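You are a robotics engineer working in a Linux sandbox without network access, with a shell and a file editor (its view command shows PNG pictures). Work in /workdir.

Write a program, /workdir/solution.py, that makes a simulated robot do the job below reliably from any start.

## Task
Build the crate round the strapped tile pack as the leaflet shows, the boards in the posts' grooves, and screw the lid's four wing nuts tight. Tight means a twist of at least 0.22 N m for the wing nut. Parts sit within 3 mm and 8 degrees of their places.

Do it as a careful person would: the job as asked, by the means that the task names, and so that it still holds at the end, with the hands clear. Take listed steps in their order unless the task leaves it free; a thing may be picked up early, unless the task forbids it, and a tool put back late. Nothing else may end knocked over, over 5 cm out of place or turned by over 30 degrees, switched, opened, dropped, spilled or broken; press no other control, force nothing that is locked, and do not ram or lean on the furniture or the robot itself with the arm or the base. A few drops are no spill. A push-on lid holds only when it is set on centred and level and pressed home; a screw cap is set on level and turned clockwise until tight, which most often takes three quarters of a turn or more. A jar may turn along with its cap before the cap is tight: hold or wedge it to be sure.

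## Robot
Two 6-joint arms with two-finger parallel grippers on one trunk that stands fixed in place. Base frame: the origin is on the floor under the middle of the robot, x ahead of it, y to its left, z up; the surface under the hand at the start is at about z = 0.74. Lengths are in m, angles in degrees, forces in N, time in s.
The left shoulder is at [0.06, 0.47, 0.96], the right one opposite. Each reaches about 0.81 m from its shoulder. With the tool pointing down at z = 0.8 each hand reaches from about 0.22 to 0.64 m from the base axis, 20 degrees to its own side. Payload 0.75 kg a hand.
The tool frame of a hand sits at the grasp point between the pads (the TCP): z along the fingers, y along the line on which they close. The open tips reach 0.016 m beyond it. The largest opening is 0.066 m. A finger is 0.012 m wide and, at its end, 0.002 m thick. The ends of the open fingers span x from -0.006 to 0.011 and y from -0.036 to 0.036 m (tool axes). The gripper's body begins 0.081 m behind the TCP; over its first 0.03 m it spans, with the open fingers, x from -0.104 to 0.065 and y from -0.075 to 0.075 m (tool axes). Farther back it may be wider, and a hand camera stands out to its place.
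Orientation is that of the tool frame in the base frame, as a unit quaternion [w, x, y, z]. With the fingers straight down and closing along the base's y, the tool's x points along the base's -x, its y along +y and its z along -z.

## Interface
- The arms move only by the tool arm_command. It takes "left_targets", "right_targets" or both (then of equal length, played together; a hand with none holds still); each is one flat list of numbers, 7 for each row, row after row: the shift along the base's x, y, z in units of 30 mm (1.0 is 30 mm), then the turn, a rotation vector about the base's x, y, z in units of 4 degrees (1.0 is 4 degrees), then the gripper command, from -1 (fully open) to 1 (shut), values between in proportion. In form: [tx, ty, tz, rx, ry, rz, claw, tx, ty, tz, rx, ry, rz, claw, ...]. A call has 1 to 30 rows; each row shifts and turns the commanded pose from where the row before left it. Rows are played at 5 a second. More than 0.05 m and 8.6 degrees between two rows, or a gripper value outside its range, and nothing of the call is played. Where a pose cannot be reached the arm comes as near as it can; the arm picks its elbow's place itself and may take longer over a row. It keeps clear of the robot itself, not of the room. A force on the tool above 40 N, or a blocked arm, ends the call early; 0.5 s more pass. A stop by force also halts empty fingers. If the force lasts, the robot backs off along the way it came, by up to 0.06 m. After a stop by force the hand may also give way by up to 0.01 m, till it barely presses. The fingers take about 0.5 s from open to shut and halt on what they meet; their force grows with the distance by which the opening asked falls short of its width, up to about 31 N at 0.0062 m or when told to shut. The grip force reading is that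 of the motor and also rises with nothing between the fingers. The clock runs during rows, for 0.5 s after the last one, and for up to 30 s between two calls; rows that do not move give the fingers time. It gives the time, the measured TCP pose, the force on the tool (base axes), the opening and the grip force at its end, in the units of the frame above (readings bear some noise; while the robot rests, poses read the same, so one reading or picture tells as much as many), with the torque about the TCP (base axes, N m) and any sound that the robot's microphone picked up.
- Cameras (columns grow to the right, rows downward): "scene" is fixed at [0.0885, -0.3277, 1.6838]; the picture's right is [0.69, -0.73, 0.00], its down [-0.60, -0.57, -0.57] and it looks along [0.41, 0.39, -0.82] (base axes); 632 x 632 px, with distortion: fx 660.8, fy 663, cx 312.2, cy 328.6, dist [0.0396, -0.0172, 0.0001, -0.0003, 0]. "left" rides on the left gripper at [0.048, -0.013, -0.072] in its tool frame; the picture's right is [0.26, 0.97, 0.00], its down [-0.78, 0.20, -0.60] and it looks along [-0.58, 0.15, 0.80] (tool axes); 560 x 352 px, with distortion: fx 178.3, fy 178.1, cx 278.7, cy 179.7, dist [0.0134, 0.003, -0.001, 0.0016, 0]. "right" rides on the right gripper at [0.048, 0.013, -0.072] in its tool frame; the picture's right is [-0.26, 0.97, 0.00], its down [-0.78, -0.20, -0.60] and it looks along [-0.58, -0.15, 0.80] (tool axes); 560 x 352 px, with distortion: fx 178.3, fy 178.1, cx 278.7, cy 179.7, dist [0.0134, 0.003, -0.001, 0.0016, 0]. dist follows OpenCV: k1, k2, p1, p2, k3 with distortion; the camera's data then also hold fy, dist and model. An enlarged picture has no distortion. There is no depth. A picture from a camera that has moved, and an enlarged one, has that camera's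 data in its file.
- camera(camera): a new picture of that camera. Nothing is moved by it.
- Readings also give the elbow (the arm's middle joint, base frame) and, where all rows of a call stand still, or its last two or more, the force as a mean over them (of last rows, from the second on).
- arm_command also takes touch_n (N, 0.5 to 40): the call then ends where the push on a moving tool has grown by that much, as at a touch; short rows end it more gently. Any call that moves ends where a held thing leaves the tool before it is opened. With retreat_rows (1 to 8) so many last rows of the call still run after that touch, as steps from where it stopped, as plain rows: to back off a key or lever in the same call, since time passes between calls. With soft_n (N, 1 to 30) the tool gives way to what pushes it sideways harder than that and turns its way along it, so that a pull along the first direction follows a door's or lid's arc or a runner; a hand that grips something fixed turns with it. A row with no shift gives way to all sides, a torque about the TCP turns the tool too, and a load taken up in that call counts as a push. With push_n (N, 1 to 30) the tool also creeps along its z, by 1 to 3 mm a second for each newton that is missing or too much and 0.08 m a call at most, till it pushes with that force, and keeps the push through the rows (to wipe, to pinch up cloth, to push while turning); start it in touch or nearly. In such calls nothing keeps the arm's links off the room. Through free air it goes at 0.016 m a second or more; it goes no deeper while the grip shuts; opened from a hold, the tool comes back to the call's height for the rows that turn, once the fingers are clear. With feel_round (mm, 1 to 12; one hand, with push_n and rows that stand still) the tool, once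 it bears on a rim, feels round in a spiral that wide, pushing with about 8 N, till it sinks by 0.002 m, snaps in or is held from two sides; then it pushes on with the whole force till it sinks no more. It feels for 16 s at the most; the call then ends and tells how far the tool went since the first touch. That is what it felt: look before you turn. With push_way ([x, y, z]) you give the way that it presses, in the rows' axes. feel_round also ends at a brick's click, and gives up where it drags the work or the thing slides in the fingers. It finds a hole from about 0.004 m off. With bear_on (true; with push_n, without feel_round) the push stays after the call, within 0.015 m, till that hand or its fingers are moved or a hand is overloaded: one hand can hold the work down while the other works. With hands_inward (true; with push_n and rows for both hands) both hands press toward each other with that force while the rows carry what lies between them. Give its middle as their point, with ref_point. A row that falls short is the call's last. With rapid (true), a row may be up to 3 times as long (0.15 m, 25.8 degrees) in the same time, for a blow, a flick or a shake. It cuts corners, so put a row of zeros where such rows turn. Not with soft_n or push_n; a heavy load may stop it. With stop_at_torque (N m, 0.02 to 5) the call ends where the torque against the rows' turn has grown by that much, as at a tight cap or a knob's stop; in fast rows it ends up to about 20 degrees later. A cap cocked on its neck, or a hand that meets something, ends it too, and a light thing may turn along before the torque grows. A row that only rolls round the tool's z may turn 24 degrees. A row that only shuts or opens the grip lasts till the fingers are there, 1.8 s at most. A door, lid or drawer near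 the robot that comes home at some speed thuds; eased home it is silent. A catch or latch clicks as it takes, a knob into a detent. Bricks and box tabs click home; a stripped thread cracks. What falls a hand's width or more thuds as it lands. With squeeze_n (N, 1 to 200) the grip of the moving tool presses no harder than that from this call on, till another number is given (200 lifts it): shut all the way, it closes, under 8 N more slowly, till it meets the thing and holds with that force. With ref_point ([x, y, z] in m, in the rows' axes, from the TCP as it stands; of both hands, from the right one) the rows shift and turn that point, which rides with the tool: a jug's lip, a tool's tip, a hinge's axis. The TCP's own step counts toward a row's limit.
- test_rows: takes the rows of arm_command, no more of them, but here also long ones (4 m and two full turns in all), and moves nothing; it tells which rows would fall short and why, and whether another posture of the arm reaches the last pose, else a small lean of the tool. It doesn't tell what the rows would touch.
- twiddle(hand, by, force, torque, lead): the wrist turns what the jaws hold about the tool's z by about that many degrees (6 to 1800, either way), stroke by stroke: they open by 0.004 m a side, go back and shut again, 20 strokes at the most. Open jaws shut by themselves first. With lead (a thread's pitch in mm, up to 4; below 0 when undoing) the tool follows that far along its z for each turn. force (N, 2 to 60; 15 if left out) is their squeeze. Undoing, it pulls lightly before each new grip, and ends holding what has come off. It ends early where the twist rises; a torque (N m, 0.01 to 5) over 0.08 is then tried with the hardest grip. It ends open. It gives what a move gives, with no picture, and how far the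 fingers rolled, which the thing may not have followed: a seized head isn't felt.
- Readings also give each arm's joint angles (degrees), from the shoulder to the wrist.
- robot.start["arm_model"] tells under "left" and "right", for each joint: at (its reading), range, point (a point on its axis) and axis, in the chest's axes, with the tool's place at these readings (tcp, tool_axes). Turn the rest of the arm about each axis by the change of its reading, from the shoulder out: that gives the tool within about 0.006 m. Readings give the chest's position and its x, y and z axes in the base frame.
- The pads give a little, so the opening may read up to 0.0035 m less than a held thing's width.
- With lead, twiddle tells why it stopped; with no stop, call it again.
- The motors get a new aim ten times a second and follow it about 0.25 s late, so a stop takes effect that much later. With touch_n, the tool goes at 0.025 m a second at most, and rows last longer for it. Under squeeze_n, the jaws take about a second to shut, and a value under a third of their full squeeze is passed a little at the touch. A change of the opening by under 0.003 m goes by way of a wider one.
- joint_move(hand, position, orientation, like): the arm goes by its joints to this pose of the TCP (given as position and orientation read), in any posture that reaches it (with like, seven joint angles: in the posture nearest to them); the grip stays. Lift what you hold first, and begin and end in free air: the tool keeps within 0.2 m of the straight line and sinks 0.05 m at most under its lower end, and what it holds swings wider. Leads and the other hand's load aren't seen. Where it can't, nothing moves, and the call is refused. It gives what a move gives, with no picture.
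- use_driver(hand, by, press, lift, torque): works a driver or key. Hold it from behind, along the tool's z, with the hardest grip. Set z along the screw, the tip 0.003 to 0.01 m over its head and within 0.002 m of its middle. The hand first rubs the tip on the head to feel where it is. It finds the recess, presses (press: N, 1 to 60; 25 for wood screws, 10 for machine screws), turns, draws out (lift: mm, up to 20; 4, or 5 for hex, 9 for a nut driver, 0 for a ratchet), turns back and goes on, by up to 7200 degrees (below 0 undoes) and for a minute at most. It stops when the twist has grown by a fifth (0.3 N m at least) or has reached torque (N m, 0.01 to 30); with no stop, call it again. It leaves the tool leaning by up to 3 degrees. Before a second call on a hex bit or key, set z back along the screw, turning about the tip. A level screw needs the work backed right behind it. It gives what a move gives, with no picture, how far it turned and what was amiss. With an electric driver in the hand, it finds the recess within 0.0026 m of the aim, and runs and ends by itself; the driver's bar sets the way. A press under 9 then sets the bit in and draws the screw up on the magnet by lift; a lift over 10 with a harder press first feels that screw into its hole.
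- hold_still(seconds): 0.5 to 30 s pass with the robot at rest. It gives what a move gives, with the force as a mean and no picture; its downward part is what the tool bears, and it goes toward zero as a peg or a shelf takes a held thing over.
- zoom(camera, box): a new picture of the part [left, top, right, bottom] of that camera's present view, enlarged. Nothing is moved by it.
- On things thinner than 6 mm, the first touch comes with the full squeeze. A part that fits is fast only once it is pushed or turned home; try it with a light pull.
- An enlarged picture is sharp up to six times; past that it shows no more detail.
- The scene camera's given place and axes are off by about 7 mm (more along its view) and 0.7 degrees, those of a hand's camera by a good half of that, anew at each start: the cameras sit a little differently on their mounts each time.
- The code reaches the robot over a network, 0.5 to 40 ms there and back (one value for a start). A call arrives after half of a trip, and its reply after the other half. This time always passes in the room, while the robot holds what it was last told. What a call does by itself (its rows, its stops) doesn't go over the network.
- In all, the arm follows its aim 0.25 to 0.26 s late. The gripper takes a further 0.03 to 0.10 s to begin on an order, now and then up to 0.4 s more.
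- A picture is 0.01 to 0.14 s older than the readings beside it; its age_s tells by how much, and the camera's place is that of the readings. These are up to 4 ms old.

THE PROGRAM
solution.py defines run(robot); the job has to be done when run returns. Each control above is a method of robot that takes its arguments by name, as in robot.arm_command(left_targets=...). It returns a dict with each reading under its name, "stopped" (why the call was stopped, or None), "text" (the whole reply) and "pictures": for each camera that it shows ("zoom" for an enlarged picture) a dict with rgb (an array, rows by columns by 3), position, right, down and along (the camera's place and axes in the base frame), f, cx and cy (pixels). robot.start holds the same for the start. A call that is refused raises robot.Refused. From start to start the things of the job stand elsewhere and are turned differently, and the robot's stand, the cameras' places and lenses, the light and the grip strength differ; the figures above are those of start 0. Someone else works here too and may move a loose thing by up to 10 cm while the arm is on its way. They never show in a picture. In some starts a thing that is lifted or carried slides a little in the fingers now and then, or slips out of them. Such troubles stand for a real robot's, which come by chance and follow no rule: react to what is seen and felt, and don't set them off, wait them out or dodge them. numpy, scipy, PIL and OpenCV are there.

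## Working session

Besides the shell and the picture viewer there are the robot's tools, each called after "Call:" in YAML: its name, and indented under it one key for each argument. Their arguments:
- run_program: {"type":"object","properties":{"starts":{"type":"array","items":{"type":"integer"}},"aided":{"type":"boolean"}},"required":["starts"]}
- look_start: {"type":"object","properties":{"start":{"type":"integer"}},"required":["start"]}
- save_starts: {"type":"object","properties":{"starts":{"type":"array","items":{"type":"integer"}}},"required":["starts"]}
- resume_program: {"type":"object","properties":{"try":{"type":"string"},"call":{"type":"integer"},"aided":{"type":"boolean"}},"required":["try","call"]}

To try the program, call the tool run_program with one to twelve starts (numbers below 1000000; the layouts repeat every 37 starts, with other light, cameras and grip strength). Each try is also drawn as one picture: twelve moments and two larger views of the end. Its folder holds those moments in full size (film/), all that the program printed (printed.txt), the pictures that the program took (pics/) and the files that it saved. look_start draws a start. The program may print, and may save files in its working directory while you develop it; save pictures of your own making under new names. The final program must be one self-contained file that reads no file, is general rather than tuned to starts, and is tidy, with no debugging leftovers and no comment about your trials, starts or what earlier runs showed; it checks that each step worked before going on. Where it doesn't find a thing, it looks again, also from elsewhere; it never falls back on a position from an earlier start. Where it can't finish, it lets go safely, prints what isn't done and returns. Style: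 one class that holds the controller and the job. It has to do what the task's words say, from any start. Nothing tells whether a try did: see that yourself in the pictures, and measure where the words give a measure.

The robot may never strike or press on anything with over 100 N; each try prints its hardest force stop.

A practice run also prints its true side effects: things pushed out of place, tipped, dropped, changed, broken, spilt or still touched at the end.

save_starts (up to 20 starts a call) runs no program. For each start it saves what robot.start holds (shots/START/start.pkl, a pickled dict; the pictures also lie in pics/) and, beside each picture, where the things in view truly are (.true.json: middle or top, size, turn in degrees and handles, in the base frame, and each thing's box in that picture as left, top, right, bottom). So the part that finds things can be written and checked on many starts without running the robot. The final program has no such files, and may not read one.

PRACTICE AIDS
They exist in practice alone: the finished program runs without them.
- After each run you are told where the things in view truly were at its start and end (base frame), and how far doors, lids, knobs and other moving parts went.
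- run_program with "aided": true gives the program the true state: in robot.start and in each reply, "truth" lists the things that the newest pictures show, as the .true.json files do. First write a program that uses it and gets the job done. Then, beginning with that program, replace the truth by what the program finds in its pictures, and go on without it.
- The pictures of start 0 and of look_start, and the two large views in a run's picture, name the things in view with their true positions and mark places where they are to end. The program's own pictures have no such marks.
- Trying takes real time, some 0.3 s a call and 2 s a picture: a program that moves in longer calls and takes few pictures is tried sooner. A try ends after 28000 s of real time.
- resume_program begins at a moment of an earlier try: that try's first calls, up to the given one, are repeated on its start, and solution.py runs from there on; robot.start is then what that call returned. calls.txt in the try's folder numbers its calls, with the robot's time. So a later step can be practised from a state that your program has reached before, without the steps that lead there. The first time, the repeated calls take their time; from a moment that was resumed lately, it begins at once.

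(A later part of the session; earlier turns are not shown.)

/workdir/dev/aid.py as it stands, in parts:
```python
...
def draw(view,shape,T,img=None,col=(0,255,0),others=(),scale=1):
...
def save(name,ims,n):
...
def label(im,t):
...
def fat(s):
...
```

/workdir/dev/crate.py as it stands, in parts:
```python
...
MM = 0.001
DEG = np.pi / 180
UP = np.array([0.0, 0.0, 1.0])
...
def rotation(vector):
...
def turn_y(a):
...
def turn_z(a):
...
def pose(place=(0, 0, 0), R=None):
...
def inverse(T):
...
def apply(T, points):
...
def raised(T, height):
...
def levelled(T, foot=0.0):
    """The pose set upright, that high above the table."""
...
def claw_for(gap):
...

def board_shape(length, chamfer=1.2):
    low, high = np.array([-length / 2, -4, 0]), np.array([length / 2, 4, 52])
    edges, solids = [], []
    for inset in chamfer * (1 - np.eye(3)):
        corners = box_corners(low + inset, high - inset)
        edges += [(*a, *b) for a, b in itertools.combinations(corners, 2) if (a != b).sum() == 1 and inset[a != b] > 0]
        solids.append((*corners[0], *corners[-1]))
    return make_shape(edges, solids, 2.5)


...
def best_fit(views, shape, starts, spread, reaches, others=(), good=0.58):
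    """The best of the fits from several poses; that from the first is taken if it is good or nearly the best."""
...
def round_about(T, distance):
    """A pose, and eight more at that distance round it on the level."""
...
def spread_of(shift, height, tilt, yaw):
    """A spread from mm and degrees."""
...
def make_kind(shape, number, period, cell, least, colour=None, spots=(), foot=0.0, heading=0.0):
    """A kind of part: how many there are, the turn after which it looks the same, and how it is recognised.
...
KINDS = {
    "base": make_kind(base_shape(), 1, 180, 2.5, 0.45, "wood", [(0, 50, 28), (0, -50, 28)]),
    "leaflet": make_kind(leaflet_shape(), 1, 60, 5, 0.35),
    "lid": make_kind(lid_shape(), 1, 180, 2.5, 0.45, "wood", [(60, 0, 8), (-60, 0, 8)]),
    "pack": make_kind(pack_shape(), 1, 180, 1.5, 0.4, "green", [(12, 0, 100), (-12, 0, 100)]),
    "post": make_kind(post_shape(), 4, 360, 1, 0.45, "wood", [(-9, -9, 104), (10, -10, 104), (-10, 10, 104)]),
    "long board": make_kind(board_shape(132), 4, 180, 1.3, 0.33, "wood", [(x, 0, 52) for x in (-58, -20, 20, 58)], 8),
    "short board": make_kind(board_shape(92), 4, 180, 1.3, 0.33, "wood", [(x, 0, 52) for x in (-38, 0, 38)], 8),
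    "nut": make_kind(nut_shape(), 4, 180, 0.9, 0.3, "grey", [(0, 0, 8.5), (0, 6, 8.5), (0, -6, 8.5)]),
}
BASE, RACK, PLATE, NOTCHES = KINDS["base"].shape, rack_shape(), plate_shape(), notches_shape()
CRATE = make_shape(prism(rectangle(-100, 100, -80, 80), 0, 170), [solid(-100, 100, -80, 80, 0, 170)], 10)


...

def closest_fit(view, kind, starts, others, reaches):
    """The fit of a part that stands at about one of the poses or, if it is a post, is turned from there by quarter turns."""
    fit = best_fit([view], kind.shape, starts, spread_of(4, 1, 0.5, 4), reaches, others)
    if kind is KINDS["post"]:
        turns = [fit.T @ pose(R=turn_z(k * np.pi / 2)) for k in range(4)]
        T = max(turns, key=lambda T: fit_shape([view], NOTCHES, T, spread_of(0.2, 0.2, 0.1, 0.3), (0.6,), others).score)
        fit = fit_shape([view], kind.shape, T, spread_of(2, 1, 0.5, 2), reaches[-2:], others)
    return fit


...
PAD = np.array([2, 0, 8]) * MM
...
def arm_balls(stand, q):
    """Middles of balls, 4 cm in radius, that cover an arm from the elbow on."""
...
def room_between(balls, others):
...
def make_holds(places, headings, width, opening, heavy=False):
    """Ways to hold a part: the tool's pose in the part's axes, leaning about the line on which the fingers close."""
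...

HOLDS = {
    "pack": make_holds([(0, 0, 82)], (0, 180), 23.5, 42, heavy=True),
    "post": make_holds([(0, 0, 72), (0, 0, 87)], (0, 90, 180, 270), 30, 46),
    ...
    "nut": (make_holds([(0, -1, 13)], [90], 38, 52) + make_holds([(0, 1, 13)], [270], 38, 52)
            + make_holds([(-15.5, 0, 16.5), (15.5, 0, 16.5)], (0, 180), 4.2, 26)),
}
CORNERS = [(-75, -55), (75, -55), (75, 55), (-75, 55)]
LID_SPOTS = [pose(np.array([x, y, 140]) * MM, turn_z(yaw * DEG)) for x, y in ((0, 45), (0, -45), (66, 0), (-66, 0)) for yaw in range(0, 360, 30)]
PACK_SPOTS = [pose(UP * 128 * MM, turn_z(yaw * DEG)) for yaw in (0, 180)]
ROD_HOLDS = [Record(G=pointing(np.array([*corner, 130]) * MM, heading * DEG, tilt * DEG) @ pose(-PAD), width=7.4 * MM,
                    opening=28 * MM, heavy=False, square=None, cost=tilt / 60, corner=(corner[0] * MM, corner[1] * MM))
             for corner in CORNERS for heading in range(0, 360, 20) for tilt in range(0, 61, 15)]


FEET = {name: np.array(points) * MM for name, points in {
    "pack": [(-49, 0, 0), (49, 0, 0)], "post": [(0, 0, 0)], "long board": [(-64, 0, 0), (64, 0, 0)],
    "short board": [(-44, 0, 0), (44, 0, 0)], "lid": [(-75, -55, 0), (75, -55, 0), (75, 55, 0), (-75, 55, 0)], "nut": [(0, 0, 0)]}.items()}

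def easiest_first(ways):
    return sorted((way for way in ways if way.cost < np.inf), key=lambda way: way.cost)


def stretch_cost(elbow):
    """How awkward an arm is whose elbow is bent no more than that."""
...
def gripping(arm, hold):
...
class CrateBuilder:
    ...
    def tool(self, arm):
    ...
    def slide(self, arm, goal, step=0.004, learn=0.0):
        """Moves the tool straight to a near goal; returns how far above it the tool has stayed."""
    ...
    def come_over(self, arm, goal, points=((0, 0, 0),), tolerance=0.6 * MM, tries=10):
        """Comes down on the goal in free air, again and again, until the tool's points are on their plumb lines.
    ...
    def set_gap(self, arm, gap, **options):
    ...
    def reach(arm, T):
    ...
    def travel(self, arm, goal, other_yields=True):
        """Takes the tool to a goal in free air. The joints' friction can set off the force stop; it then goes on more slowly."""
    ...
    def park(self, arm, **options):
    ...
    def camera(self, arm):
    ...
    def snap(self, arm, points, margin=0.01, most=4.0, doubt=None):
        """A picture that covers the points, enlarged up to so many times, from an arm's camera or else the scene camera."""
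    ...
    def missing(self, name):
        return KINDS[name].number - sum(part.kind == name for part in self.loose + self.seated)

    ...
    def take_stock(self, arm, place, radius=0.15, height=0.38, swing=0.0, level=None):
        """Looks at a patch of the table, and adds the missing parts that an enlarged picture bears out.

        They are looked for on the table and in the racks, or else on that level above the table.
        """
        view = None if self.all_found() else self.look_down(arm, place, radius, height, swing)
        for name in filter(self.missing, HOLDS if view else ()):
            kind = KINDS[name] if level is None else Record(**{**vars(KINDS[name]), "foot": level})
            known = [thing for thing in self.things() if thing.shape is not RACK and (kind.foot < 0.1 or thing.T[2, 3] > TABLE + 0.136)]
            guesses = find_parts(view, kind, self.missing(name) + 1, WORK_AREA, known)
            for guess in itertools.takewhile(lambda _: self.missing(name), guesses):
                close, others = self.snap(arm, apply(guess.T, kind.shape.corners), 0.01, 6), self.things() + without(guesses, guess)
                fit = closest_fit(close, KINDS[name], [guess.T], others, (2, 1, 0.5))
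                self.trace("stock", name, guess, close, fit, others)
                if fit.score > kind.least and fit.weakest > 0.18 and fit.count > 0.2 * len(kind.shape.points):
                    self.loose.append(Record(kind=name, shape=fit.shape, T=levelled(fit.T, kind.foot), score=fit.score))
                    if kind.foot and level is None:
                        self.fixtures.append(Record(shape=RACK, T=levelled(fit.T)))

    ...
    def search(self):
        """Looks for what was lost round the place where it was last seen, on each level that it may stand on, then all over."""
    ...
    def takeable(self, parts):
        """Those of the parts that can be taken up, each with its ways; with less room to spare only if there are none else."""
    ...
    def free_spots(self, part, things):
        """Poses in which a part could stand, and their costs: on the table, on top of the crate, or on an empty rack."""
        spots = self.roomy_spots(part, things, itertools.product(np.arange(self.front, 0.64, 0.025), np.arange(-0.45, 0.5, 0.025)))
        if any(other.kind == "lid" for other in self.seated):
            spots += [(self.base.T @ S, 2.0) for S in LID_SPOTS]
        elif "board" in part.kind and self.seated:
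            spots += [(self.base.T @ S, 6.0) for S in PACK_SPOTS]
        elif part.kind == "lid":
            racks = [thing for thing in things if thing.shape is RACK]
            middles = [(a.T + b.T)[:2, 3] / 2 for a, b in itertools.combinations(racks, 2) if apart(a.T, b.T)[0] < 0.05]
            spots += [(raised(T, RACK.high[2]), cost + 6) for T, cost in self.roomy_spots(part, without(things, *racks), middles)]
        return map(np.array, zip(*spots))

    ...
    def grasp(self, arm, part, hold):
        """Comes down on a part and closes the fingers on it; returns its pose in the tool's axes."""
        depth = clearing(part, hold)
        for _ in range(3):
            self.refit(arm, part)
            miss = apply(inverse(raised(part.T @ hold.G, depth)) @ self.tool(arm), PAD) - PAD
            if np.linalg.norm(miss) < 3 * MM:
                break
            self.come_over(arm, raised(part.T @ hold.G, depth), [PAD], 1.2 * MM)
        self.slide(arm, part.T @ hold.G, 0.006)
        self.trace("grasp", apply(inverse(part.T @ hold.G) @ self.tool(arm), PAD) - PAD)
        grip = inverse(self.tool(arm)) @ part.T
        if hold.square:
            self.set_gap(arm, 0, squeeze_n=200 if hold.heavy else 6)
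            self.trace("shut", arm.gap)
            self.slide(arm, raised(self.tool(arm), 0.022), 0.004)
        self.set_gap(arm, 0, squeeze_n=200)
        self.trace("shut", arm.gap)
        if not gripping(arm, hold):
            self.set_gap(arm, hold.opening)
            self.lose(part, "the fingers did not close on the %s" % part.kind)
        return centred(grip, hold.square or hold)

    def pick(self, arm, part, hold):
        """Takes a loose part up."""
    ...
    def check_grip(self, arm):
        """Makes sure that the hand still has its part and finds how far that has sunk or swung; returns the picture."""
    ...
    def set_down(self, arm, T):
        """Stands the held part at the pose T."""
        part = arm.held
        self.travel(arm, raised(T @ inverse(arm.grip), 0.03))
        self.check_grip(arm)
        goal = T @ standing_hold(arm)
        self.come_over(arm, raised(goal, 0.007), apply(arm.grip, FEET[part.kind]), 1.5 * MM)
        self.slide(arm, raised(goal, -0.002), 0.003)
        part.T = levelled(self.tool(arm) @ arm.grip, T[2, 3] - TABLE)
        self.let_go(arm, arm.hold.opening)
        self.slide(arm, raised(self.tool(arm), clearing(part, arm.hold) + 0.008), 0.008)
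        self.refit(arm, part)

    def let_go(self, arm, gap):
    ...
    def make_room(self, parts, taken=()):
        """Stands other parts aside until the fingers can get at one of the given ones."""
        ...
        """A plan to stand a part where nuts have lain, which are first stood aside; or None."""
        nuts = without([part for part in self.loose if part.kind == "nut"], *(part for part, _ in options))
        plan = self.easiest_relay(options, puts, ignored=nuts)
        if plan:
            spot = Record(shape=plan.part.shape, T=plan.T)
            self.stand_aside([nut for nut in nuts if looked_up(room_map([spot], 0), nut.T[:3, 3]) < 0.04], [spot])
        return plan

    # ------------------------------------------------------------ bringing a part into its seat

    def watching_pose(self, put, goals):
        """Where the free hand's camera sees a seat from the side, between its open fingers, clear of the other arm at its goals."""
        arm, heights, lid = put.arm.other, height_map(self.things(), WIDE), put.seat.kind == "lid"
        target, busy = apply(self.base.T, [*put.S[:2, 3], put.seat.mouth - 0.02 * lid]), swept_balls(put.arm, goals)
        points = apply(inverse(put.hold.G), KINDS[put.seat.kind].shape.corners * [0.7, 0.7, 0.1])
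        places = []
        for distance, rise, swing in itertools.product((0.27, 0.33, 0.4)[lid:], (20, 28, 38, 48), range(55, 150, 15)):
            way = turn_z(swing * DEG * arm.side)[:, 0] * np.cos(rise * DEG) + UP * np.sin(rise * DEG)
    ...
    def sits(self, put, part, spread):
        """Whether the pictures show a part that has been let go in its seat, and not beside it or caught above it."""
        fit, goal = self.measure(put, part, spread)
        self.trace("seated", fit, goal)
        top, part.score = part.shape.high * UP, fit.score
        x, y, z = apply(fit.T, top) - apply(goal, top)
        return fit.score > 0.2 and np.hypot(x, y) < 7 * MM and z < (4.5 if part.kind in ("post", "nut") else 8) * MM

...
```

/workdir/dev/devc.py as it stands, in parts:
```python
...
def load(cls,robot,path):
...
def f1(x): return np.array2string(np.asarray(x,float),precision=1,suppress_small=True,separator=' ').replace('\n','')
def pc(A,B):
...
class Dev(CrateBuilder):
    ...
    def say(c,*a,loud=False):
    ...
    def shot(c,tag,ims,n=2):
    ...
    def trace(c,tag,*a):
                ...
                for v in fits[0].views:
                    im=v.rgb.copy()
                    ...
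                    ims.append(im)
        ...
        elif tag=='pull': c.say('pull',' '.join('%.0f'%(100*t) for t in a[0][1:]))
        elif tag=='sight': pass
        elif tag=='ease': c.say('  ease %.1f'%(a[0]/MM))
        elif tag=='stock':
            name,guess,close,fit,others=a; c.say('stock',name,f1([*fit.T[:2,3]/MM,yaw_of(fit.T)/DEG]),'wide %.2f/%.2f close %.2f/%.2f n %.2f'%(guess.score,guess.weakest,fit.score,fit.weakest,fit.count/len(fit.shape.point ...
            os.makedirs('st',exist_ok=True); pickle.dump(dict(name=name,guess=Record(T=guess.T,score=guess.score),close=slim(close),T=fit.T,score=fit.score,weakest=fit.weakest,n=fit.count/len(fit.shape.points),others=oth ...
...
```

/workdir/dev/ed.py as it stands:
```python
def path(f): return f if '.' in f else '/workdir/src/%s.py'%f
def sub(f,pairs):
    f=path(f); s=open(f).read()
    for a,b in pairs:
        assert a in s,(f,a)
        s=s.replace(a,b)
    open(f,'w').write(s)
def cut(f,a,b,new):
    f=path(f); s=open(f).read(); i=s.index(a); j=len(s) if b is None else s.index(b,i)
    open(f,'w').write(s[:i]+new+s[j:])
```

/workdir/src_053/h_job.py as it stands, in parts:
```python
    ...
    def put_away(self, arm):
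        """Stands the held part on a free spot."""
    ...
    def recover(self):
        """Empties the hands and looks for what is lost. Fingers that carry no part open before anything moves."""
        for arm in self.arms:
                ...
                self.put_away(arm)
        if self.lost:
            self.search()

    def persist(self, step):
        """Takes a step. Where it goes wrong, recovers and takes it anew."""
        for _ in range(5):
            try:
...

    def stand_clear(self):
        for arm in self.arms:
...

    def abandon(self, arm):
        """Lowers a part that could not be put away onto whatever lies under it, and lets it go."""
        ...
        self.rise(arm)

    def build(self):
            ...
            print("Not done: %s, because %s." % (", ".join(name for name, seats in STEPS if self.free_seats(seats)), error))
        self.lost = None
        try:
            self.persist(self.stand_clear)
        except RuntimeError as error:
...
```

```bash
cd /workdir/runs/053_start190; grep "stock long" log.txt | head -8 | cut -c1-120; awk '$1>=1100 && $1<=1260' log.txt | grep -v "  over" | grep -v "stock.*/0.0[0-9] n" | cut -c1-150 | head -30; ls dbg | awk -F_ '$1>=860 && $1<=1260' | tr '\n' ' '; grep -n "def draw" -A12 ../../dev/aid.py ../../dev/exp.py | cut -c1-200; grep -n "def slim\|def fat" -A3 ../../dev/*.py | cut -c1-220 | head
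```

```text
51 75s stock long board [643.5 246.9 -89. ] wide 0.57/0.34 close 0.50/0.30 n 0.63
52 75s stock long board [603.7 246.  -89. ] wide 0.54/0.32 close 0.39/0.30 n 0.53
53 75s stock long board [563.7 245.3 -89. ] wide 0.51/0.30 close 0.36/0.33 n 0.60
73 90s stock long board [682.6 247.8 -88.8] wide 0.57/0.45 close 0.48/0.34 n 0.59
868 1117s stock long board [673.5 247.6 -89.2] wide 0.46/0.22 close 0.38/0.10 n 0.63
869 1117s stock long board [633.5 247.2 -89.1] wide 0.45/0.16 close 0.31/0.10 n 0.63
872 1118s stock long board [637.9 247.2 -88.9] wide 0.43/0.11 close 0.25/0.04 n 0.58
873 1118s stock long board [671.2 247.4 -89.2] wide 0.33/0.00 close 0.21/0.00 n 0.58
1150 1375s stock long board [634.5 246.9 -89.1] wide 0.43/0.17 close 0.40/0.18 n 0.49
1151 1379s PLAN long board left tilt 40 [  0. -55.  80.] from [634.5 246.9] short 0 cost 8.3
1153 1384s refit long board [ 1.5 -0.6  1.9][ 0.2 -0.3  0.1] 0.53/0.00/231
1155 1386s refit long board [-0.8  0.1  0.7][ 0.3  0.  -0.1] 0.48/0.00/233
1156 1387s grasp [-1.5  1.  -1.9]
1157 1388s shut 7.
1159 1390s grip left [ 0.2 -0.4  1.6][-0.2  0.3  0. ] 0.56/0.00/152
1163 1401s grip left [ 0.  -0.4  0.2][-0.1 -0.1 -0. ] 0.48/0.00/152
1166 1401s measure [ 0.4 -0.5  0.6][0.  0.2 0. ] 0.53/1238 | [-0.1 -0.3 -0.3][-0.1  0.2 -0. ] 0.46/751 | [-0.8 -1.1  0.2][ 0.2 -0.  -0.2] 0.49/316 | [
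1166 1401s align [[-3.9 -0.2 29.7] [-3.9  0.1 29.5]]
1171 1409s grip left [ 0.1 -0.4  0.2][-0.  -0.2 -0.1] 0.48/0.00/153
1174 1409s measure [ 1.5 -0.6  1.4][ 0.2  0.  -0. ] 0.50/1114 | [ 0.1 -0.4 -0.2][-0.1  0.  -0.1] 0.53/829 | [-1.4 -2.3  1. ][ 0.1 -0.2  0. ] 0.46/280 
1174 1409s align [[ 1.  -0.7  3.8] [ 1.   0.2  4.8]]
1181 1420s grip left [-0.2 -0.4  0.3][-0.  -0.1 -0.1] 0.48/0.00/153
1184 1420s measure [ 1.4 -0.6  1. ][0.2 0.1 0. ] 0.51/1127 | [ 0.1 -0.4 -0.3][-0.1  0.1 -0.1] 0.52/816 | [-1.1 -2.1  0.6][ 0.  -0.2 -0.1] 0.46/290 | [
1184 1420s align [[-0.5  0.4  6.9] [-0.5  0.3  6.7]]
1186 1423s grip left [-0.1 -0.4  0.2][ 0.  -0.1 -0.1] 0.50/0.00/152
1189 1423s measure [ 1.2 -0.5  1.3][ 0.2 -0.  -0.1] 0.51/1088 | [ 0.2 -0.4 -0.3][-0.1  0.1 -0.1] 0.54/834 | [-1.6 -1.9  0.9][ 0.  -0.2 -0.2] 0.47/244 
1189 1423s align [[-0.7 -0.1 -5.7] [-0.7  1.  -5.9]]
1190 1426s down [-0.3  0.4  0.1]
1191 1428s down [-0.3  0.1  1.3]
1197 1430s measure [ 1.  -0.5  1. ][ 0.1 -0.2 -0.1] 0.50/1119 | [-0.5  0.4  0.4][ 0.1  0.2 -0.8] 0.49/786 | [-1.5 -0.7  1.2][ 0.   0.2 -0.8] 0.53/212 
1197 1430s seated [ 0.1  0.  -0.4][ 0.3  0.  -0.3] 0.49
1197 1430s PLAN long board left tilt 20 [ 0. 55. 80.] from [682.6 247.8] short 0 cost 9.8
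1199 1438s refit long board [ 0.3 -4.6  0.1][-0.3 -0.  -2.8] 0.10/0.00/151
1199 1438s TROUBLE the long board is not where it was ['<lambda>', 'fill_seat', 'pick', 'grasp', 'refit', 'lose']
1202 1441s stock long board [671.2 247.5 -89.1] wide 0.54/0.43 close 0.46/0.32 n 0.63
1202 1441s PLAN long board left tilt 10 [ 0. 55. 80.] from [671.2 247.5] short 0 cost 8.8
1204 1445s refit long board [ 3.4  0.9 -0. ][-0.4 -0.1 -0.1] 0.41/0.00/220
1209 1452s refit long board [1.  0.  0.3][-0.4 -0.1  0. ] 0.36/0.00/223
0863_measure.jpg 0865_refit.jpg 1153_refit.jpg 1155_refit.jpg 1159_grip.jpg 1163_grip.jpg 1166_measure.jpg 1171_grip.jpg 1174_measure.jpg 1181_grip.jpg 1184_measure.jpg 1186_grip.jpg 1189_measure.jpg 1197_measure.jpg 1199_refit.jpg 1204_refit.jpg 1209_refit.jpg 1215_grip.jpg 1218_grip.jpg 1221_measure.jpg 1225_grip.jpg 1228_measure.jpg 1230_grip.jpg 1233_measure.jpg 1241_measure.jpg 1244_refit.jpg 1247_refit.jpg 1251_grip.jpg 1256_grip.jpg 1260_measure.jpg ../../dev/aid.py:6:def draw(view,shape,T,img=None,col=(0,255,0),others=(),scale=1):
../../dev/aid.py-7-    im=cv2.resize(view.rgb,None,fx=scale,fy=scale,interpolation=cv2.INTER_CUBIC) if img is None else img
../../dev/aid.py-8-    for u in seen_edges(view,shape,T,others).uv: cv2.circle(im,tuple(np.round((u+.5)*scale-.5).astype(int).tolist()),0 if scale<2 else 1,col,-1)
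../../dev/aid.py-9-    return im
../../dev/aid.py-10-def save(name,ims,n):
../../dev/aid.py-11-    h=max(i.shape[0] for i in ims); w=max(i.shape[1] for i in ims)
../../dev/aid.py-12-    o=np.zeros((h*((len(ims)+n-1)//n),w*n,3),np.uint8)
../../dev/aid.py-13-    for k,i in enumerate(ims): o[h*(k//n):h*(k//n)+i.shape[0],w*(k%n):w*(k%n)+i.shape[1]]=i
../../dev/aid.py-14-    Image.fromarray(o).save(name)
../../dev/aid.py-15-def label(im,t):
../../dev/aid.py-16-    cv2.putText(im,t,(4,16),0,0.5,(0,0,0),3); cv2.putText(im,t,(4,16),0,0.5,(255,255,0),1); return im
../../dev/aid.py-17-def slim(v): return Record(**{k:x for k,x in vars(v).items() if k not in('lab','gx','gy')})
../../dev/aid.py-18-def fat(s):
../../dev/aid.py:17:def slim(v): return Record(**{k:x for k,x in vars(v).items() if k not in('lab','gx','gy')})
../../dev/aid.py:18:def fat(s):
../../dev/aid.py-19-    v=make_view(dict(rgb=s.rgb,f=s.focal,cx=s.middle[0],cy=s.middle[1]),s.camera); vars(v).update(vars(s)); return v
../../dev/aid.py-20-def rect(view,T,u0,u1,v0,v1,s=4,grid=10,ax=(0,1),at=0):
../../dev/aid.py-21-    """plane of frame T spanned by axes ax, third coordinate = at (mm)"""
```

```bash
cd /workdir/runs/053_start190; grep "refit long\|stopped" log.txt | cut -c1-130 | head -24; cd /workdir/dev; cat > t_v.py <<'E'
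from devc import *
d='/workdir/runs/053_start190/'
ims=[np.array(Image.open(d+'dbg/%s_refit.jpg'%n)) for n in ('0865','1199')]
for n in (51,73,869,868):
    s=pickle.load(open(d+'st/%d.pkl'%n,'rb')); v=fat(s['close']); ims.append(label(draw(v,KINDS[s['name']].shape,s['T'],others=s['others']),str(n)))
save('a.png',ims,2)
E
python3 t_v.py
```

```text
285 363s stopped stopped in row 9 (left hand): the force on the tool passed its limit at 40 N (the readings are from after the sto
287 366s stopped stopped in row 7 (left hand): the force on the tool passed its limit at 40 N (the readings are from after the sto
289 369s stopped stopped in row 9 (left hand): the force on the tool passed its limit at 40 N (the readings are from after the sto
291 371s stopped stopped in row 5 (left hand): the force on the tool passed its limit at 40 N (the readings are from after the sto
611 791s refit long board [ 0.5 -0.7  0.8][ 0.4 -0.4 -0. ] 0.45/0.27/280
614 794s refit long board [ 0.9  0.2 -0.1][0.2 0.  0. ] 0.50/0.08/277
680 878s refit long board [-0.7 -2.6  1.3][ 0.1  0.1 -0.1] 0.47/0.41/312
684 883s refit long board [-0.1 -0.1  0. ][-0.1  0.   0. ] 0.51/0.39/313
865 1113s refit long board [ 0.  -2.9 -0.3][ 0.1 -0.1 -0.2] 0.24/0.00/196
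1153 1384s refit long board [ 1.5 -0.6  1.9][ 0.2 -0.3  0.1] 0.53/0.00/231
1155 1386s refit long board [-0.8  0.1  0.7][ 0.3  0.  -0.1] 0.48/0.00/233
1199 1438s refit long board [ 0.3 -4.6  0.1][-0.3 -0.  -2.8] 0.10/0.00/151
1204 1445s refit long board [ 3.4  0.9 -0. ][-0.4 -0.1 -0.1] 0.41/0.00/220
1209 1452s refit long board [1.  0.  0.3][-0.4 -0.1  0. ] 0.36/0.00/223
1403 1754s stopped stopped in row 30 (right hand): the torque grew by the amount asked; the commanded pose is now the measured one
1403 1754s stroke [ 1.1 -0.4 21.3] q5 29 twist 0.03 gap 22.4 Fo [0.5, -0.8, 0.4] stopped in row 30 (right hand): the torque grew b
1527 1946s stopped stopped in row 30 (right hand): the torque grew by the amount asked; the commanded pose is now the measured one
1527 1946s stroke [ 1.5 -0.4 24.3] q5 33 twist 0.07 gap 22.4 Fo [0.3, 0.7, -0.3] stopped in row 30 (right hand): the torque grew b
1681 2195s stopped stopped in row 18 (left hand): the torque grew by the amount asked; the commanded pose is now the measured one
1681 2195s stroke [ 1.3 -0.8 23.7] q5 -14 twist 0.05 gap 22.0 Fo [0.5, -0.1, -0.4] stopped in row 18 (left hand): the torque grew 
1831 2438s stopped stopped in row 22 (left hand): the torque grew by the amount asked; the commanded pose is now the measured one
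1831 2438s stroke [-0.8 -1.2 26.7] q5 1 twist -0.03 gap 21.8 Fo [-0.2, -0.4, 0.0] stopped in row 22 (left hand): the torque grew b
```

View /workdir/dev/a.png

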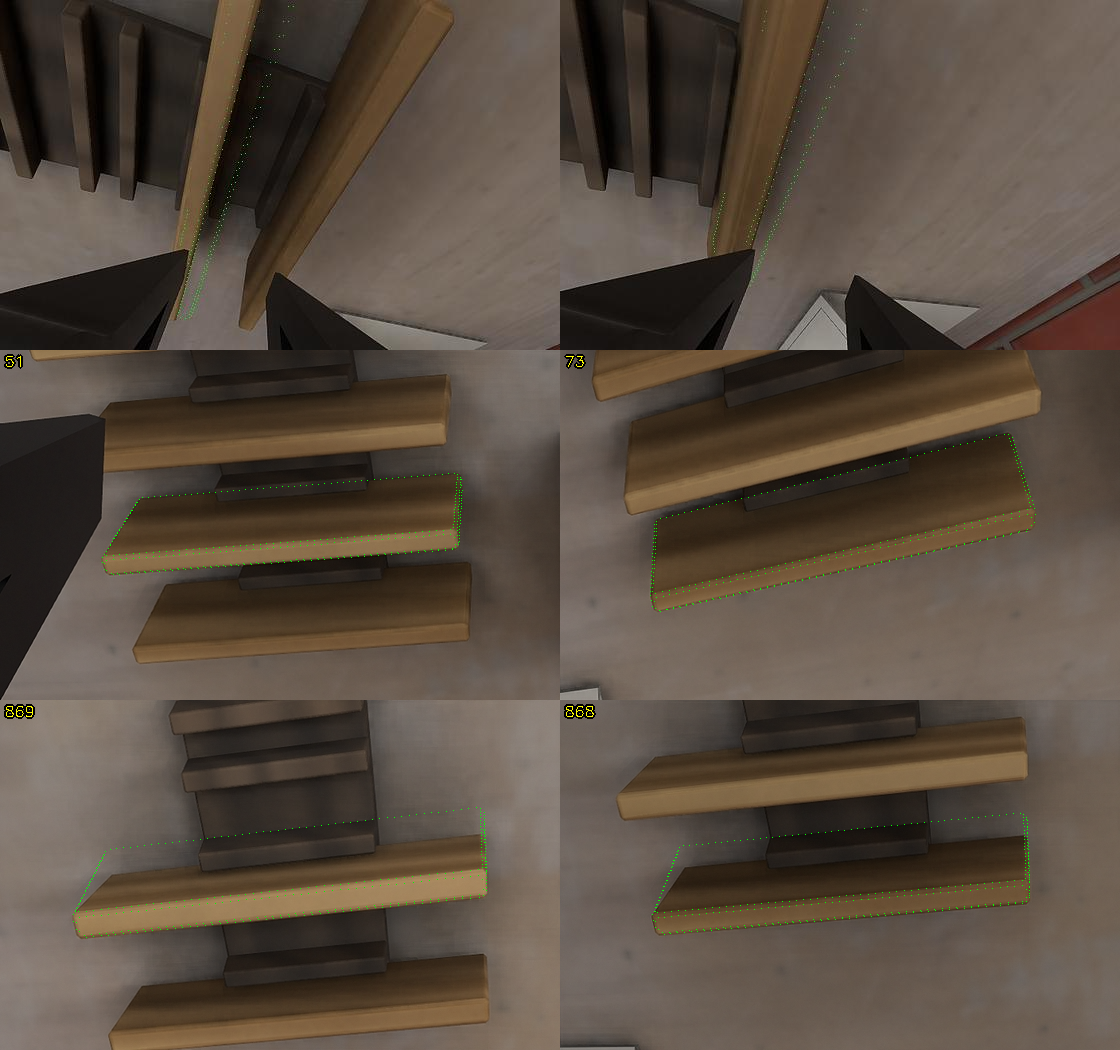

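```bash
cd /workdir/runs/053_start190; head -30 log.txt | grep -v "  over" | cut -c1-150; cd /workdir/dev; cat > t_v.py <<'E'
from devc import *
d='/workdir/runs/053_start190/'
for n in (51,52,53,73,868,869,872,884,1150,1202):
    s=pickle.load(open(d+'st/%d.pkl'%n,'rb')); v=fat(s['close']); k=KINDS[s['name']]
    top=pose([0,0,0.052])
    f=best_fit([v],k.shape,[s['T']@top@pose(R=rotation([a*DEG,0,0]))@inverse(top) for a in (0,-4,4,-8,8)],spread_of(4,3,4,4),(2,1,0.5),s['others'],1)
    print(n,'cam',f1(v.camera[:3,3]/MM),'was',f1(s['T'][:3,3]/MM),f1(s['T'][:3,2]/DEG),'%.2f/%.2f'%(s['score'],s['weakest']),'free',f1(f.T[:3,3]/MM),f1(f.T[:3,2]/DEG),'%.2f/%.2f'%(f.score,f.weakest))
E
python3 t_v.py
```

```text
23 36s left 10 err max 3.6
45 73s right 10 err max 3.6
49 75s stock pack [606.8 360.6  15.1] wide 0.33/0.01 close 0.21/0.02 n 0.67
50 75s stock post [431.6 173.9 -60.9] wide 0.73/0.63 close 0.73/0.67 n 0.54
51 75s stock long board [643.5 246.9 -89. ] wide 0.57/0.34 close 0.50/0.30 n 0.63
52 75s stock long board [603.7 246.  -89. ] wide 0.54/0.32 close 0.39/0.30 n 0.53
53 75s stock long board [563.7 245.3 -89. ] wide 0.51/0.30 close 0.36/0.33 n 0.60
54 75s stock nut [691.  388.5 -12.9] wide 0.28/0.00 close 0.08/0.01 n 0.93
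57 79s stock post [410.5 388.2 -70.2] wide 0.69/0.56 close 0.72/0.62 n 0.50
58 79s stock post [ 396.1  227.5 -179.6] wide 0.68/0.64 close 0.69/0.66 n 0.50
61 82s stock nut [286.4 126.3  90.2] wide 0.29/0.03 close 0.20/0.02 n 0.95
64 85s stock post [ 422.8   24.7 -157.3] wide 0.72/0.68 close 0.71/0.67 n 0.49
65 85s stock nut [336.1 -42.6  87.4] wide 0.47/0.43 close 0.45/0.40 n 0.95
66 85s stock nut [411.6 -37.6  51.8] wide 0.40/0.28 close 0.42/0.28 n 0.95
67 85s stock nut [266.3  68.8  89.5] wide 0.32/0.07 close 0.24/0.03 n 0.89
70 88s stock nut [454.7 158.   29.2] wide 0.40/0.00 close 0.33/0.00 n 0.40
73 90s stock long board [682.6 247.8 -88.8] wide 0.57/0.45 close 0.48/0.34 n 0.59
74 90s stock short board [515.8  42.5  -3.5] wide 0.31/0.00 close 0.28/0.00 n 0.63
75 90s stock nut [ 674.1 -123.3  -59.3] wide 0.65/0.00 close 0.65/0.00 n 0.46
76 90s stock nut [ 695.3 -150.5   87.5] wide 0.24/0.02 close 0.25/0.07 n 0.28
79 94s stock pack [669.7 380.1  17.4] wide 0.72/0.42 close 0.70/0.36 n 0.67
80 94s stock nut [768.9 400.4  37.9] wide 0.24/0.00 close 0.22/0.00 n 0.31
83 97s stock short board [669.6 745.   39.8] wide 0.26/0.00 close 0.22/0.00 n 0.56
86 100s stock short board [555.4 723.7  33.8] wide 0.24/0.00 close 0.15/0.00 n 0.64
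89 102s stock short board [471.8 700.6  -0.5] wide 0.30/0.00 close 0.22/0.00 n 0.58
90 102s stock nut [406.7 345.3  19.9] wide 0.39/0.19 close 0.30/0.03 n 0.32
91 102s stock nut [426.4 715.7 -86. ] wide 0.26/0.00 close 0.15/0.00 n 0.76
94 106s stock short board [234.  761.   70.9] wide 0.42/0.00 close 0.35/0.00 n 0.64
95 106s stock short board [266.  766.4  63.4] wide 0.31/0.00 close 0.22/0.00 n 0.56
98 110s stock nut [282.3 627.3 -79.8] wide 0.24/0.03 close 0.16/0.03 n 0.93
51 cam [ 463.8  339.2 1147.4] was [643.5 246.9 749.9] [-0.3  0.2 57.3] 0.50/0.30 free [643.4 246.9 750.3] [-0.4  0.2 57.3] 0.50/0.29
52 cam [ 463.8  339.2 1147.4] was [603.7 246.  749.2] [-0.2  0.2 57.3] 0.39/0.30 free [603.2 246.3 750.7] [-0.3 -0.  57.3] 0.40/0.30
53 cam [ 463.8  339.2 1147.4] was [563.7 245.3 749.2] [-0.3  0.1 57.3] 0.36/0.33 free [563.6 245.4 750. ] [-0.3  0.  57.3] 0.36/0.34
73 cam [ 448.4  242.9 1148.6] was [682.6 247.8 750.2] [-0.6 -0.2 57.3] 0.48/0.34 free [682.6 247.8 750.1] [-0.6 -0.3 57.3] 0.48/0.34
868 cam [ 491.8  306.3 1153.2] was [673.5 247.6 748.5] [ 0.2 -0.1 57.3] 0.38/0.10 free [681.  247.8 750.7] [-8.9 -0.3 56.6] 0.62/0.53
869 cam [ 491.8  306.3 1153.2] was [633.5 247.2 748.8] [ 0.  -0.2 57.3] 0.31/0.10 free [641.4 247.3 750.3] [-9.2 -0.3 56.6] 0.49/0.43
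872 cam [ 492.5  305.7 1150.8] was [637.9 247.2 741. ] [-0.  -0.2 57.3] 0.25/0.04 free [642.4 247.1 750.6] [-9.2 -0.2 56.5] 0.48/0.42
884 cam [ 447.2  238.2 1149.8] was [634.2 246.4 748.1] [ 0.2 -0.1 57.3] 0.26/0.11 free [641.4 246.4 751.5] [-9.6 -0.6 56.5] 0.46/0.43
1150 cam [ 541.8  310.8 1093.5] was [634.5 246.9 750.4] [-0.8 -0.1 57.3] 0.40/0.18 free [642.1 247.  750.6] [-9.2 -0.2 56.6] 0.53/0.49
1202 cam [ 493.3  316.  1148.2] was [671.2 247.5 750.8] [-0.3  0.  57.3] 0.46/0.32 free [671.2 247.5 750.9] [-0.3 -0.  57.3] 0.47/0.32
```

```bash
cd /workdir/dev; python3 - <<'E'
from ed import *
cut('c_vision','def closest_fit(','    if kind is KINDS["post"]:','''def closest_fit(view, kind, starts, others, reaches):
    """The fit of a part that stands at about one of the poses. A board may lean in its rack, a post be turned by quarter turns."""
    if kind.foot:
        hinges = (pose(), pose(UP * kind.shape.high[2]))
        starts = starts + [starts[0] @ H @ pose(R=rotation([lean * DEG, 0, 0])) @ inverse(H) for H in hinges for lean in (-9, 9)]
    fit = best_fit([view], kind.shape, starts, spread_of(4, 1, 0.5, 4), reaches, others)
''')
sub('f_look',[("T=levelled(fit.T, kind.foot), score=fit.score))","T=levelled(fit.T @ pose(fit.shape.high * UP), kind.foot)))")])
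sub('g_handle',[("""        x, y, z = apply(fit.T, top) - apply(goal, top)
        return fit.score > 0.2 and np.hypot(x, y) < 7 * MM and""","""        x, y, z = apply(inverse(goal) @ fit.T, top) - top
        return fit.score > 0.2 and np.hypot(x * ("board" not in part.kind), y) < 7 * MM and""")])
E
grep -n "\.score" ../src/[f-h]_*.py | grep -v "fit.score\|best.score" | cut -c1-170
cat > st_s.py <<'E'
import re,glob,sys,numpy as np,collections
R=collections.defaultdict(list); N=collections.Counter()
for d in sorted(glob.glob('/workdir/runs/04[4-9]_*')+glob.glob('/workdir/runs/05*_*')):
    try: L=open(d+'/log.txt').read().split('\n')
    except: continue
    kind=None;ev=[]
    for l in L:
        m=re.search(r'(PLAN|RELAY) (\w+)',l)
        if m: kind=m.group(2); N[kind]+=1; first=True
        m=re.search(r' grip \w+ \[\s*(\S+)\s+(\S+)\s+(\S+)\s*\]\[\s*(\S+)\s+(\S+)\s+(\S+)\s*\] ([\d.]+)',l)
        if m and kind:
            v=[float(x) for x in m.groups()]
            if v[2]<-4.5 and v[6]>0.3: ev.append('%s%.0f'%(kind[:2],-v[2])); R[kind].append(-v[2])
        if 'slipped out' in l: ev.append(kind[:2].upper()+'!')
    if ev: print(d[-12:],' '.join(ev))
print(N)
E
python3 st_s.py
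```

```text
../src/g_handle.py:311:        if sides[0].score < 0.65 * near[0].score if nut else max(rough.score, base.score) < 0.25:
../src/h_job.py:102:            if self.measure(put, nut.part, NUT_SPREAD)[0].score < 0.12 and nut.strokes > 18:
/044_start21 sh5
/044_start24 po28 LI!
/044_start27 lo6 nu8
/044_start28 pa19 PA! pa8 po8
/045_start21 po21
/045_start31 lo22
/047_start10 NU!
/047_start16 po10 po10 nu6
/047_start21 po18 PA!
/047_start33 sh11 li12 li7 li7
/047_start34 pa9
/047_start35 nu15
/048_start45 po23
/048_start70 lo5 LI!
049_start106 nu9 nu7
/049_start76 lo5 li5
/049_start78 nu7 nu7
/049_start79 lo8 nu10 nu11
/049_start84 PA! nu6 nu6
/049_start89 po19 LI!
050_start118 pa6 nu20
050_start122 li12
050_start123 po5 sh6
050_start125 nu9 nu9
050_start140 nu9
052_start166 pa18 sh5 sh6
052_start170 nu8
052_start171 pa7 sh5
052_start175 nu7 nu21
053_start188 PA! SH!
053_start189 nu10 nu9
053_start191 po13 po18
053_start195 nu7
053_start213 lo21
053_start216 po5
053_start220 lo23 nu9
Counter({'nut': 434, 'short': 405, 'post': 393, 'long': 307, 'lid': 87, 'pack': 80})
```

```bash
cd /workdir/dev; python3 - <<'E'
from ed import *
sub('b_shapes',[("""def board_shape(length, chamfer=1.2):
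    low, high = np.array([-length / 2, -4, 0]), np.array([length / 2, 4, 52])
""","""def block_shape(length, width, height, chamfer=1.2):
    low, high = np.array([-length / 2, -width / 2, 0]), np.array([length / 2, width / 2, height])
""")])
sub('c_vision',[("board_shape(132)","block_shape(132, 8, 52)"),("board_shape(92)","block_shape(92, 8, 52)"),
("""[(0, 0, 8.5), (0, 6, 8.5), (0, -6, 8.5)]),
""","""[(0, 0, 8.5), (0, 6, 8.5), (0, -6, 8.5)]),
    "lying post": make_kind(block_shape(104, 30, 30, 0.3), 4, 180, 1.5, 0.4, "wood", [(x, 10, 30) for x in (-40, 0, 40)]),
    "lying long board": make_kind(block_shape(132, 52, 8), 4, 180, 1.5, 0.35, "wood", [(x, 0, 8) for x in (-55, 0, 55)]),
    "lying short board": make_kind(block_shape(92, 52, 8), 4, 180, 1.5, 0.35, "wood", [(x, 0, 8) for x in (-35, 0, 35)]),
""")])
sub('d_room',[("""HOLDS = {
    "pack": make_holds([(0, 0, 82)], (0, 180), 23.5, 42, heavy=True),""",'''def end_holds(x, z, width, opening, tilts):
    """Holds near either end of a part, with the hand leaning outward by one of the tilts."""
    return [hold for hold in make_holds([(x, 0, z), (-x, 0, z)], (0, 180), width, opening)
            if abs(hold.tilt) in tilts and hold.G[0, 2] * hold.G[0, 3] < 1e-9]


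HOLDS = {
    "pack": make_holds([(0, 0, 68), (0, 0, 82)], (0, 180), 23.5, 42, heavy=True),'''),
("""            + make_holds([(-15.5, 0, 16.5), (15.5, 0, 16.5)], (0, 180), 4.2, 26)),
}
""","""            + make_holds([(-15.5, 0, 16.5), (15.5, 0, 16.5)], (0, 180), 4.2, 26)),
    "lying post": end_holds(20, 16, 30, 48, (30, 40, 50)),
    "lying long board": end_holds(40, 12, 52, 66, (0, 10, 20, 30)),
    "lying short board": end_holds(28, 12, 52, 66, (0, 10, 20, 30)),
}
TAKING_OVER = {"long board": end_holds(32, 38, 8, 40, [20]), "short board": end_holds(26, 38, 8, 40, [20])}
POST_UPRIGHT = [pose([-52 * MM * way, 0, 15 * MM], turn_y(way * np.pi / 2)) for way in (-1, 1)]
BOARD_UPRIGHT = [pose([0, -26 * MM * way, 4 * MM], rotation([-way * np.pi / 2, 0, 0])) for way in (-1, 1)]
MEETING_PLACE = (0.48, 0.0, 0.98)
"""),
("""def easiest_first(ways):""",'''def standing(name):
    """The kind that a part is of when it has not fallen over."""
    return name.replace("lying ", "")


def easiest_first(ways):''')])
sub('f_look',[("return KINDS[name].number - sum(part.kind == name for part in self.loose + self.seated)",
 "return KINDS[name].number - sum(standing(part.kind) == standing(name) for part in self.loose + self.seated)"),
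("""        They are looked for on the table and in the racks, or else on that level above the table.
""","""        They are looked for on the table and in the racks, or else on that level above the table. One that was lost may
        also lie on its side.
"""),
("""        for name in filter(self.missing, HOLDS if view else ()):
""","""        names = [name for name in HOLDS if view and (name == standing(name) or (self.lost and not level))]
        for name in filter(self.missing, names):
""")])
sub('g_handle',[("""        elif "board" in part.kind and self.seated:""","""        elif part.kind in TAKING_OVER and self.seated:"""),
("""        self.slide(arm, part.T @ hold.G, 0.006)
        self.trace("grasp",""","""        flat = max(0.0, apply(hold.G, PAD)[2] - part.shape.high[2] + MM)
        self.slide(arm, raised(part.T @ hold.G, -flat), 0.006)
        self.trace("grasp","""),
("apply(arm.grip, FEET[part.kind]), 1.5 * MM)","apply(arm.grip, FEET.get(part.kind, np.zeros((1, 3)))), 1.5 * MM)"),
("""    # ------------------------------------------------------------ bringing a part into its seat
""",'''    # ------------------------------------------------------------ parts that have fallen over

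    def meeting_plan(self, giver):
        """A pose of the lying board that a hand holds, the board's upright axes, and a hold for the other hand."""
        own, plans = inverse(giver.grip), []
        holds = [hold for hold in TAKING_OVER[standing(giver.held.kind)] if hold.G[0, 3] * own[0, 3] < 0]
        for upright, hold, lean, yaw in itertools.product(BOARD_UPRIGHT, holds, (30, 45, 60), range(0, 360, 20)):
            T = pose(MEETING_PLACE, turn_z(yaw * DEG) @ rotation([lean * DEG, 0, 0])) @ inverse(upright)
            tools = ((giver, T @ own), (giver.other, T @ upright @ hold.G))
            joints = [self.reach(arm, G @ pose([0, 0, -back])) for arm, G in tools for back in (0, 0.09)]
            if all(q is not None for q in joints):
                room = room_between(arm_balls(giver.stand, joints[0]), arm_balls(giver.other.stand, joints[3]))
                cost = sum(stretch_cost(q[2]) + (q[3] / (70 * DEG)) ** 2 + (q[5] / np.pi) ** 2 for q in joints)
                plans.append(Record(T=T, upright=upright, hold=hold, cost=cost if room > 0.012 else np.inf))
        if not easiest_first(plans):
            raise RuntimeError("the hands cannot meet at the %s" % giver.held.kind)
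        return easiest_first(plans)[0]

    def hand_over(self, giver):
        """Passes a board that is held by its long edges to the other hand, which takes its faces; returns its upright axes."""
        part, taker, plan = giver.held, giver.other, self.meeting_plan(giver)
        G, taker.claw = plan.upright @ plan.hold.G, claw_for(plan.hold.opening)
        self.park(taker)
        self.travel(giver, plan.T @ inverse(giver.grip))
        self.check_grip(giver)
        T = self.tool(giver) @ giver.grip
        self.travel(taker, T @ G @ pose([0, 0, -0.09]), other_yields=False)
        view = self.snap(taker, apply(T, part.shape.corners), 0.015, 3)
        starts = [start for shift in (0, -5, 5) for start in round_about(raised(T, shift * MM), 5 * MM)]
        fit = best_fit([view], part.shape, starts, spread_of(4, 4, 2, 2), (5, 2.5, 1.2, 0.6))
        self.trace("meet", view, T, fit)
        T = fit.T if fit.score > 0.3 else T
        self.come_over(taker, T @ G @ pose([0, 0, -0.04]), [PAD], 2 * MM)
        self.slide(taker, T @ G, 0.006)
        self.set_gap(taker, 0)
        self.trace("shut", taker.gap)
        taken = gripping(taker, plan.hold)
        if taken:
            taker.held, taker.grip, taker.hold = part, inverse(self.tool(taker)) @ T, Record(**{**vars(plan.hold), "G": G})
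        leaving = giver if taken else taker
        self.let_go(leaving, 0.066)
        self.slide(leaving, self.tool(leaving) @ pose([0, 0, -0.09]), 0.008)
        if not taken:
            raise RuntimeError("the %s hand did not get the %s" % (taker.hand, part.kind))
        return plan.upright

    def take_upright(self, part):
        """Takes up a part that has fallen over, so that a hand holds it as it would a standing one; returns that arm."""
        self.make_room([part])
        take = next((ways[0] for _, ways in self.takeable([part])), None)
        if take is None:
            raise RuntimeError("the %s is out of reach" % part.kind)
        self.pick(take.arm, part, take.hold)
        if "board" in part.kind:
            arm, upright = take.arm.other, self.hand_over(take.arm)
        else:
            arm, upright = take.arm, min(POST_UPRIGHT, key=lambda U: (take.arm.grip @ U)[2, 2])
        part.kind = standing(part.kind)
        part.shape, arm.grip = KINDS[part.kind].shape, arm.grip @ upright
        arm.hold = Record(**{**vars(arm.hold), "G": inverse(upright) @ arm.hold.G})
        self.check_grip(arm)
        return arm

    # ------------------------------------------------------------ bringing a part into its seat
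''')])
sub('h_job',[('''        """Empties the hands and looks for what is lost. Fingers that carry no part open before anything moves."""''',
'''        """Empties the hands, looks for what is lost and stands up what has fallen over.

        Fingers that carry no part open before anything moves.
        """'''),
("""        if self.lost:
            self.search()

""","""        if self.lost:
            self.search()
        for part in [part for part in self.loose if part.kind != standing(part.kind)]:
            self.put_away(self.take_upright(part))

"""),
("""        self.lost = None
        try:
            self.persist(self.stand_clear)""","""        try:
            self.stand_clear()"""),
])
cut('h_job','    def stand_clear(self):','    def abandon(self','')
sub('devc.py',[("        elif tag=='sight': pass\n","""        elif tag=='sight': pass
        elif tag=='meet':
            v,T,fit=a; c.say('meet',pc(T,fit.T),'%.2f/%.2f/%d'%(fit.score,fit.weakest,fit.count)); c.shot(tag,[draw(v,fit.shape,fit.T)],1)
""")])
E
grep -n "def put_away" -A75 ../src/h_job.py
```

```text
243:    def put_away(self, arm):
244-        """Stands the held part on a free spot."""
245-        self.rise(arm)
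246-        hold = Record(**{**vars(arm.hold), "G": raised(standing_hold(arm), 0.008)})
247-        plan = self.relay_plan(arm.held, [Record(arm=arm, hold=hold, cost=0)], self.things())
248-        if plan is None:
249-            raise RuntimeError("there is no room to put the %s down" % arm.held.kind)
250-        self.set_down(arm, plan.T)
251-
252-    def recover(self):
253-        """Empties the hands, looks for what is lost and stands up what has fallen over.
254-
255-        Fingers that carry no part open before anything moves.
256-        """
257-        for arm in self.arms:
258-            if arm.claw == 1 and not arm.held:
259-                self.set_gap(arm, arm.gap + 0.02)
260-        if self.lost is self.base:
261-            self.find_crate()
262-        for arm in self.arms:
263-            if arm.held:
264-                self.put_away(arm)
265-        if self.lost:
266-            self.search()
267-        for part in [part for part in self.loose if part.kind != standing(part.kind)]:
268-            self.put_away(self.take_upright(part))
269-
270-    def persist(self, step):
271-        """Takes a step. Where it goes wrong, recovers and takes it anew."""
272-        for _ in range(5):
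273-            try:
274-                self.recover()
275-                return step()
276-            except (RuntimeError, ValueError, IndexError, cv2.error, self.robot.Refused) as error:
277-                self.trace("trouble", error)
278-                print("A step is broken off, because %s." % error)
279-                trouble = error
280-        raise RuntimeError(trouble)
281-
282-    def abandon(self, arm):
283-        """Lowers a part that could not be put away onto whatever lies under it, and lets it go."""
284-        points = arm_points(arm.stand, self.joints(arm), arm.gap, self.load_points(arm))
285-        self.slide(arm, raised(self.tool(arm), rise_to_clear(height_map(self.things(), TIGHT), points)), 0.006)
286-        self.let_go(arm, arm.hold.opening)
287-        self.rise(arm)
288-
289-    def build(self):
290-        """Does the whole job, or else stops safely and tells what is not done."""
291-        try:
292-            for step in (self.prepare, self.survey, self.find_front, self.bring_base):
293-                self.persist(step)
294-            for _, seats in STEPS:
295-                while self.free_seats(seats):
296-                    self.persist(lambda: self.fill_seat(self.free_seats(seats)))
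297-            twists = ", ".join("%.2f" % part.twist for part in self.seated if part.kind == "nut")
298-            print("The crate is built. The wing nuts took twists of %s N m." % twists)
299-        except RuntimeError as error:
300-            print("Not done: %s, because %s." % (", ".join(name for name, seats in STEPS if self.free_seats(seats)), error))
301-        try:
302-            self.stand_clear()
303-        except RuntimeError as error:
304-            print("The hands are not parked, because %s." % error)
305-            for arm in self.arms:
306-                if arm.held:
307-                    self.abandon(arm)
308-
309-
310-def run(robot):
311-    CrateBuilder(robot).build()
```

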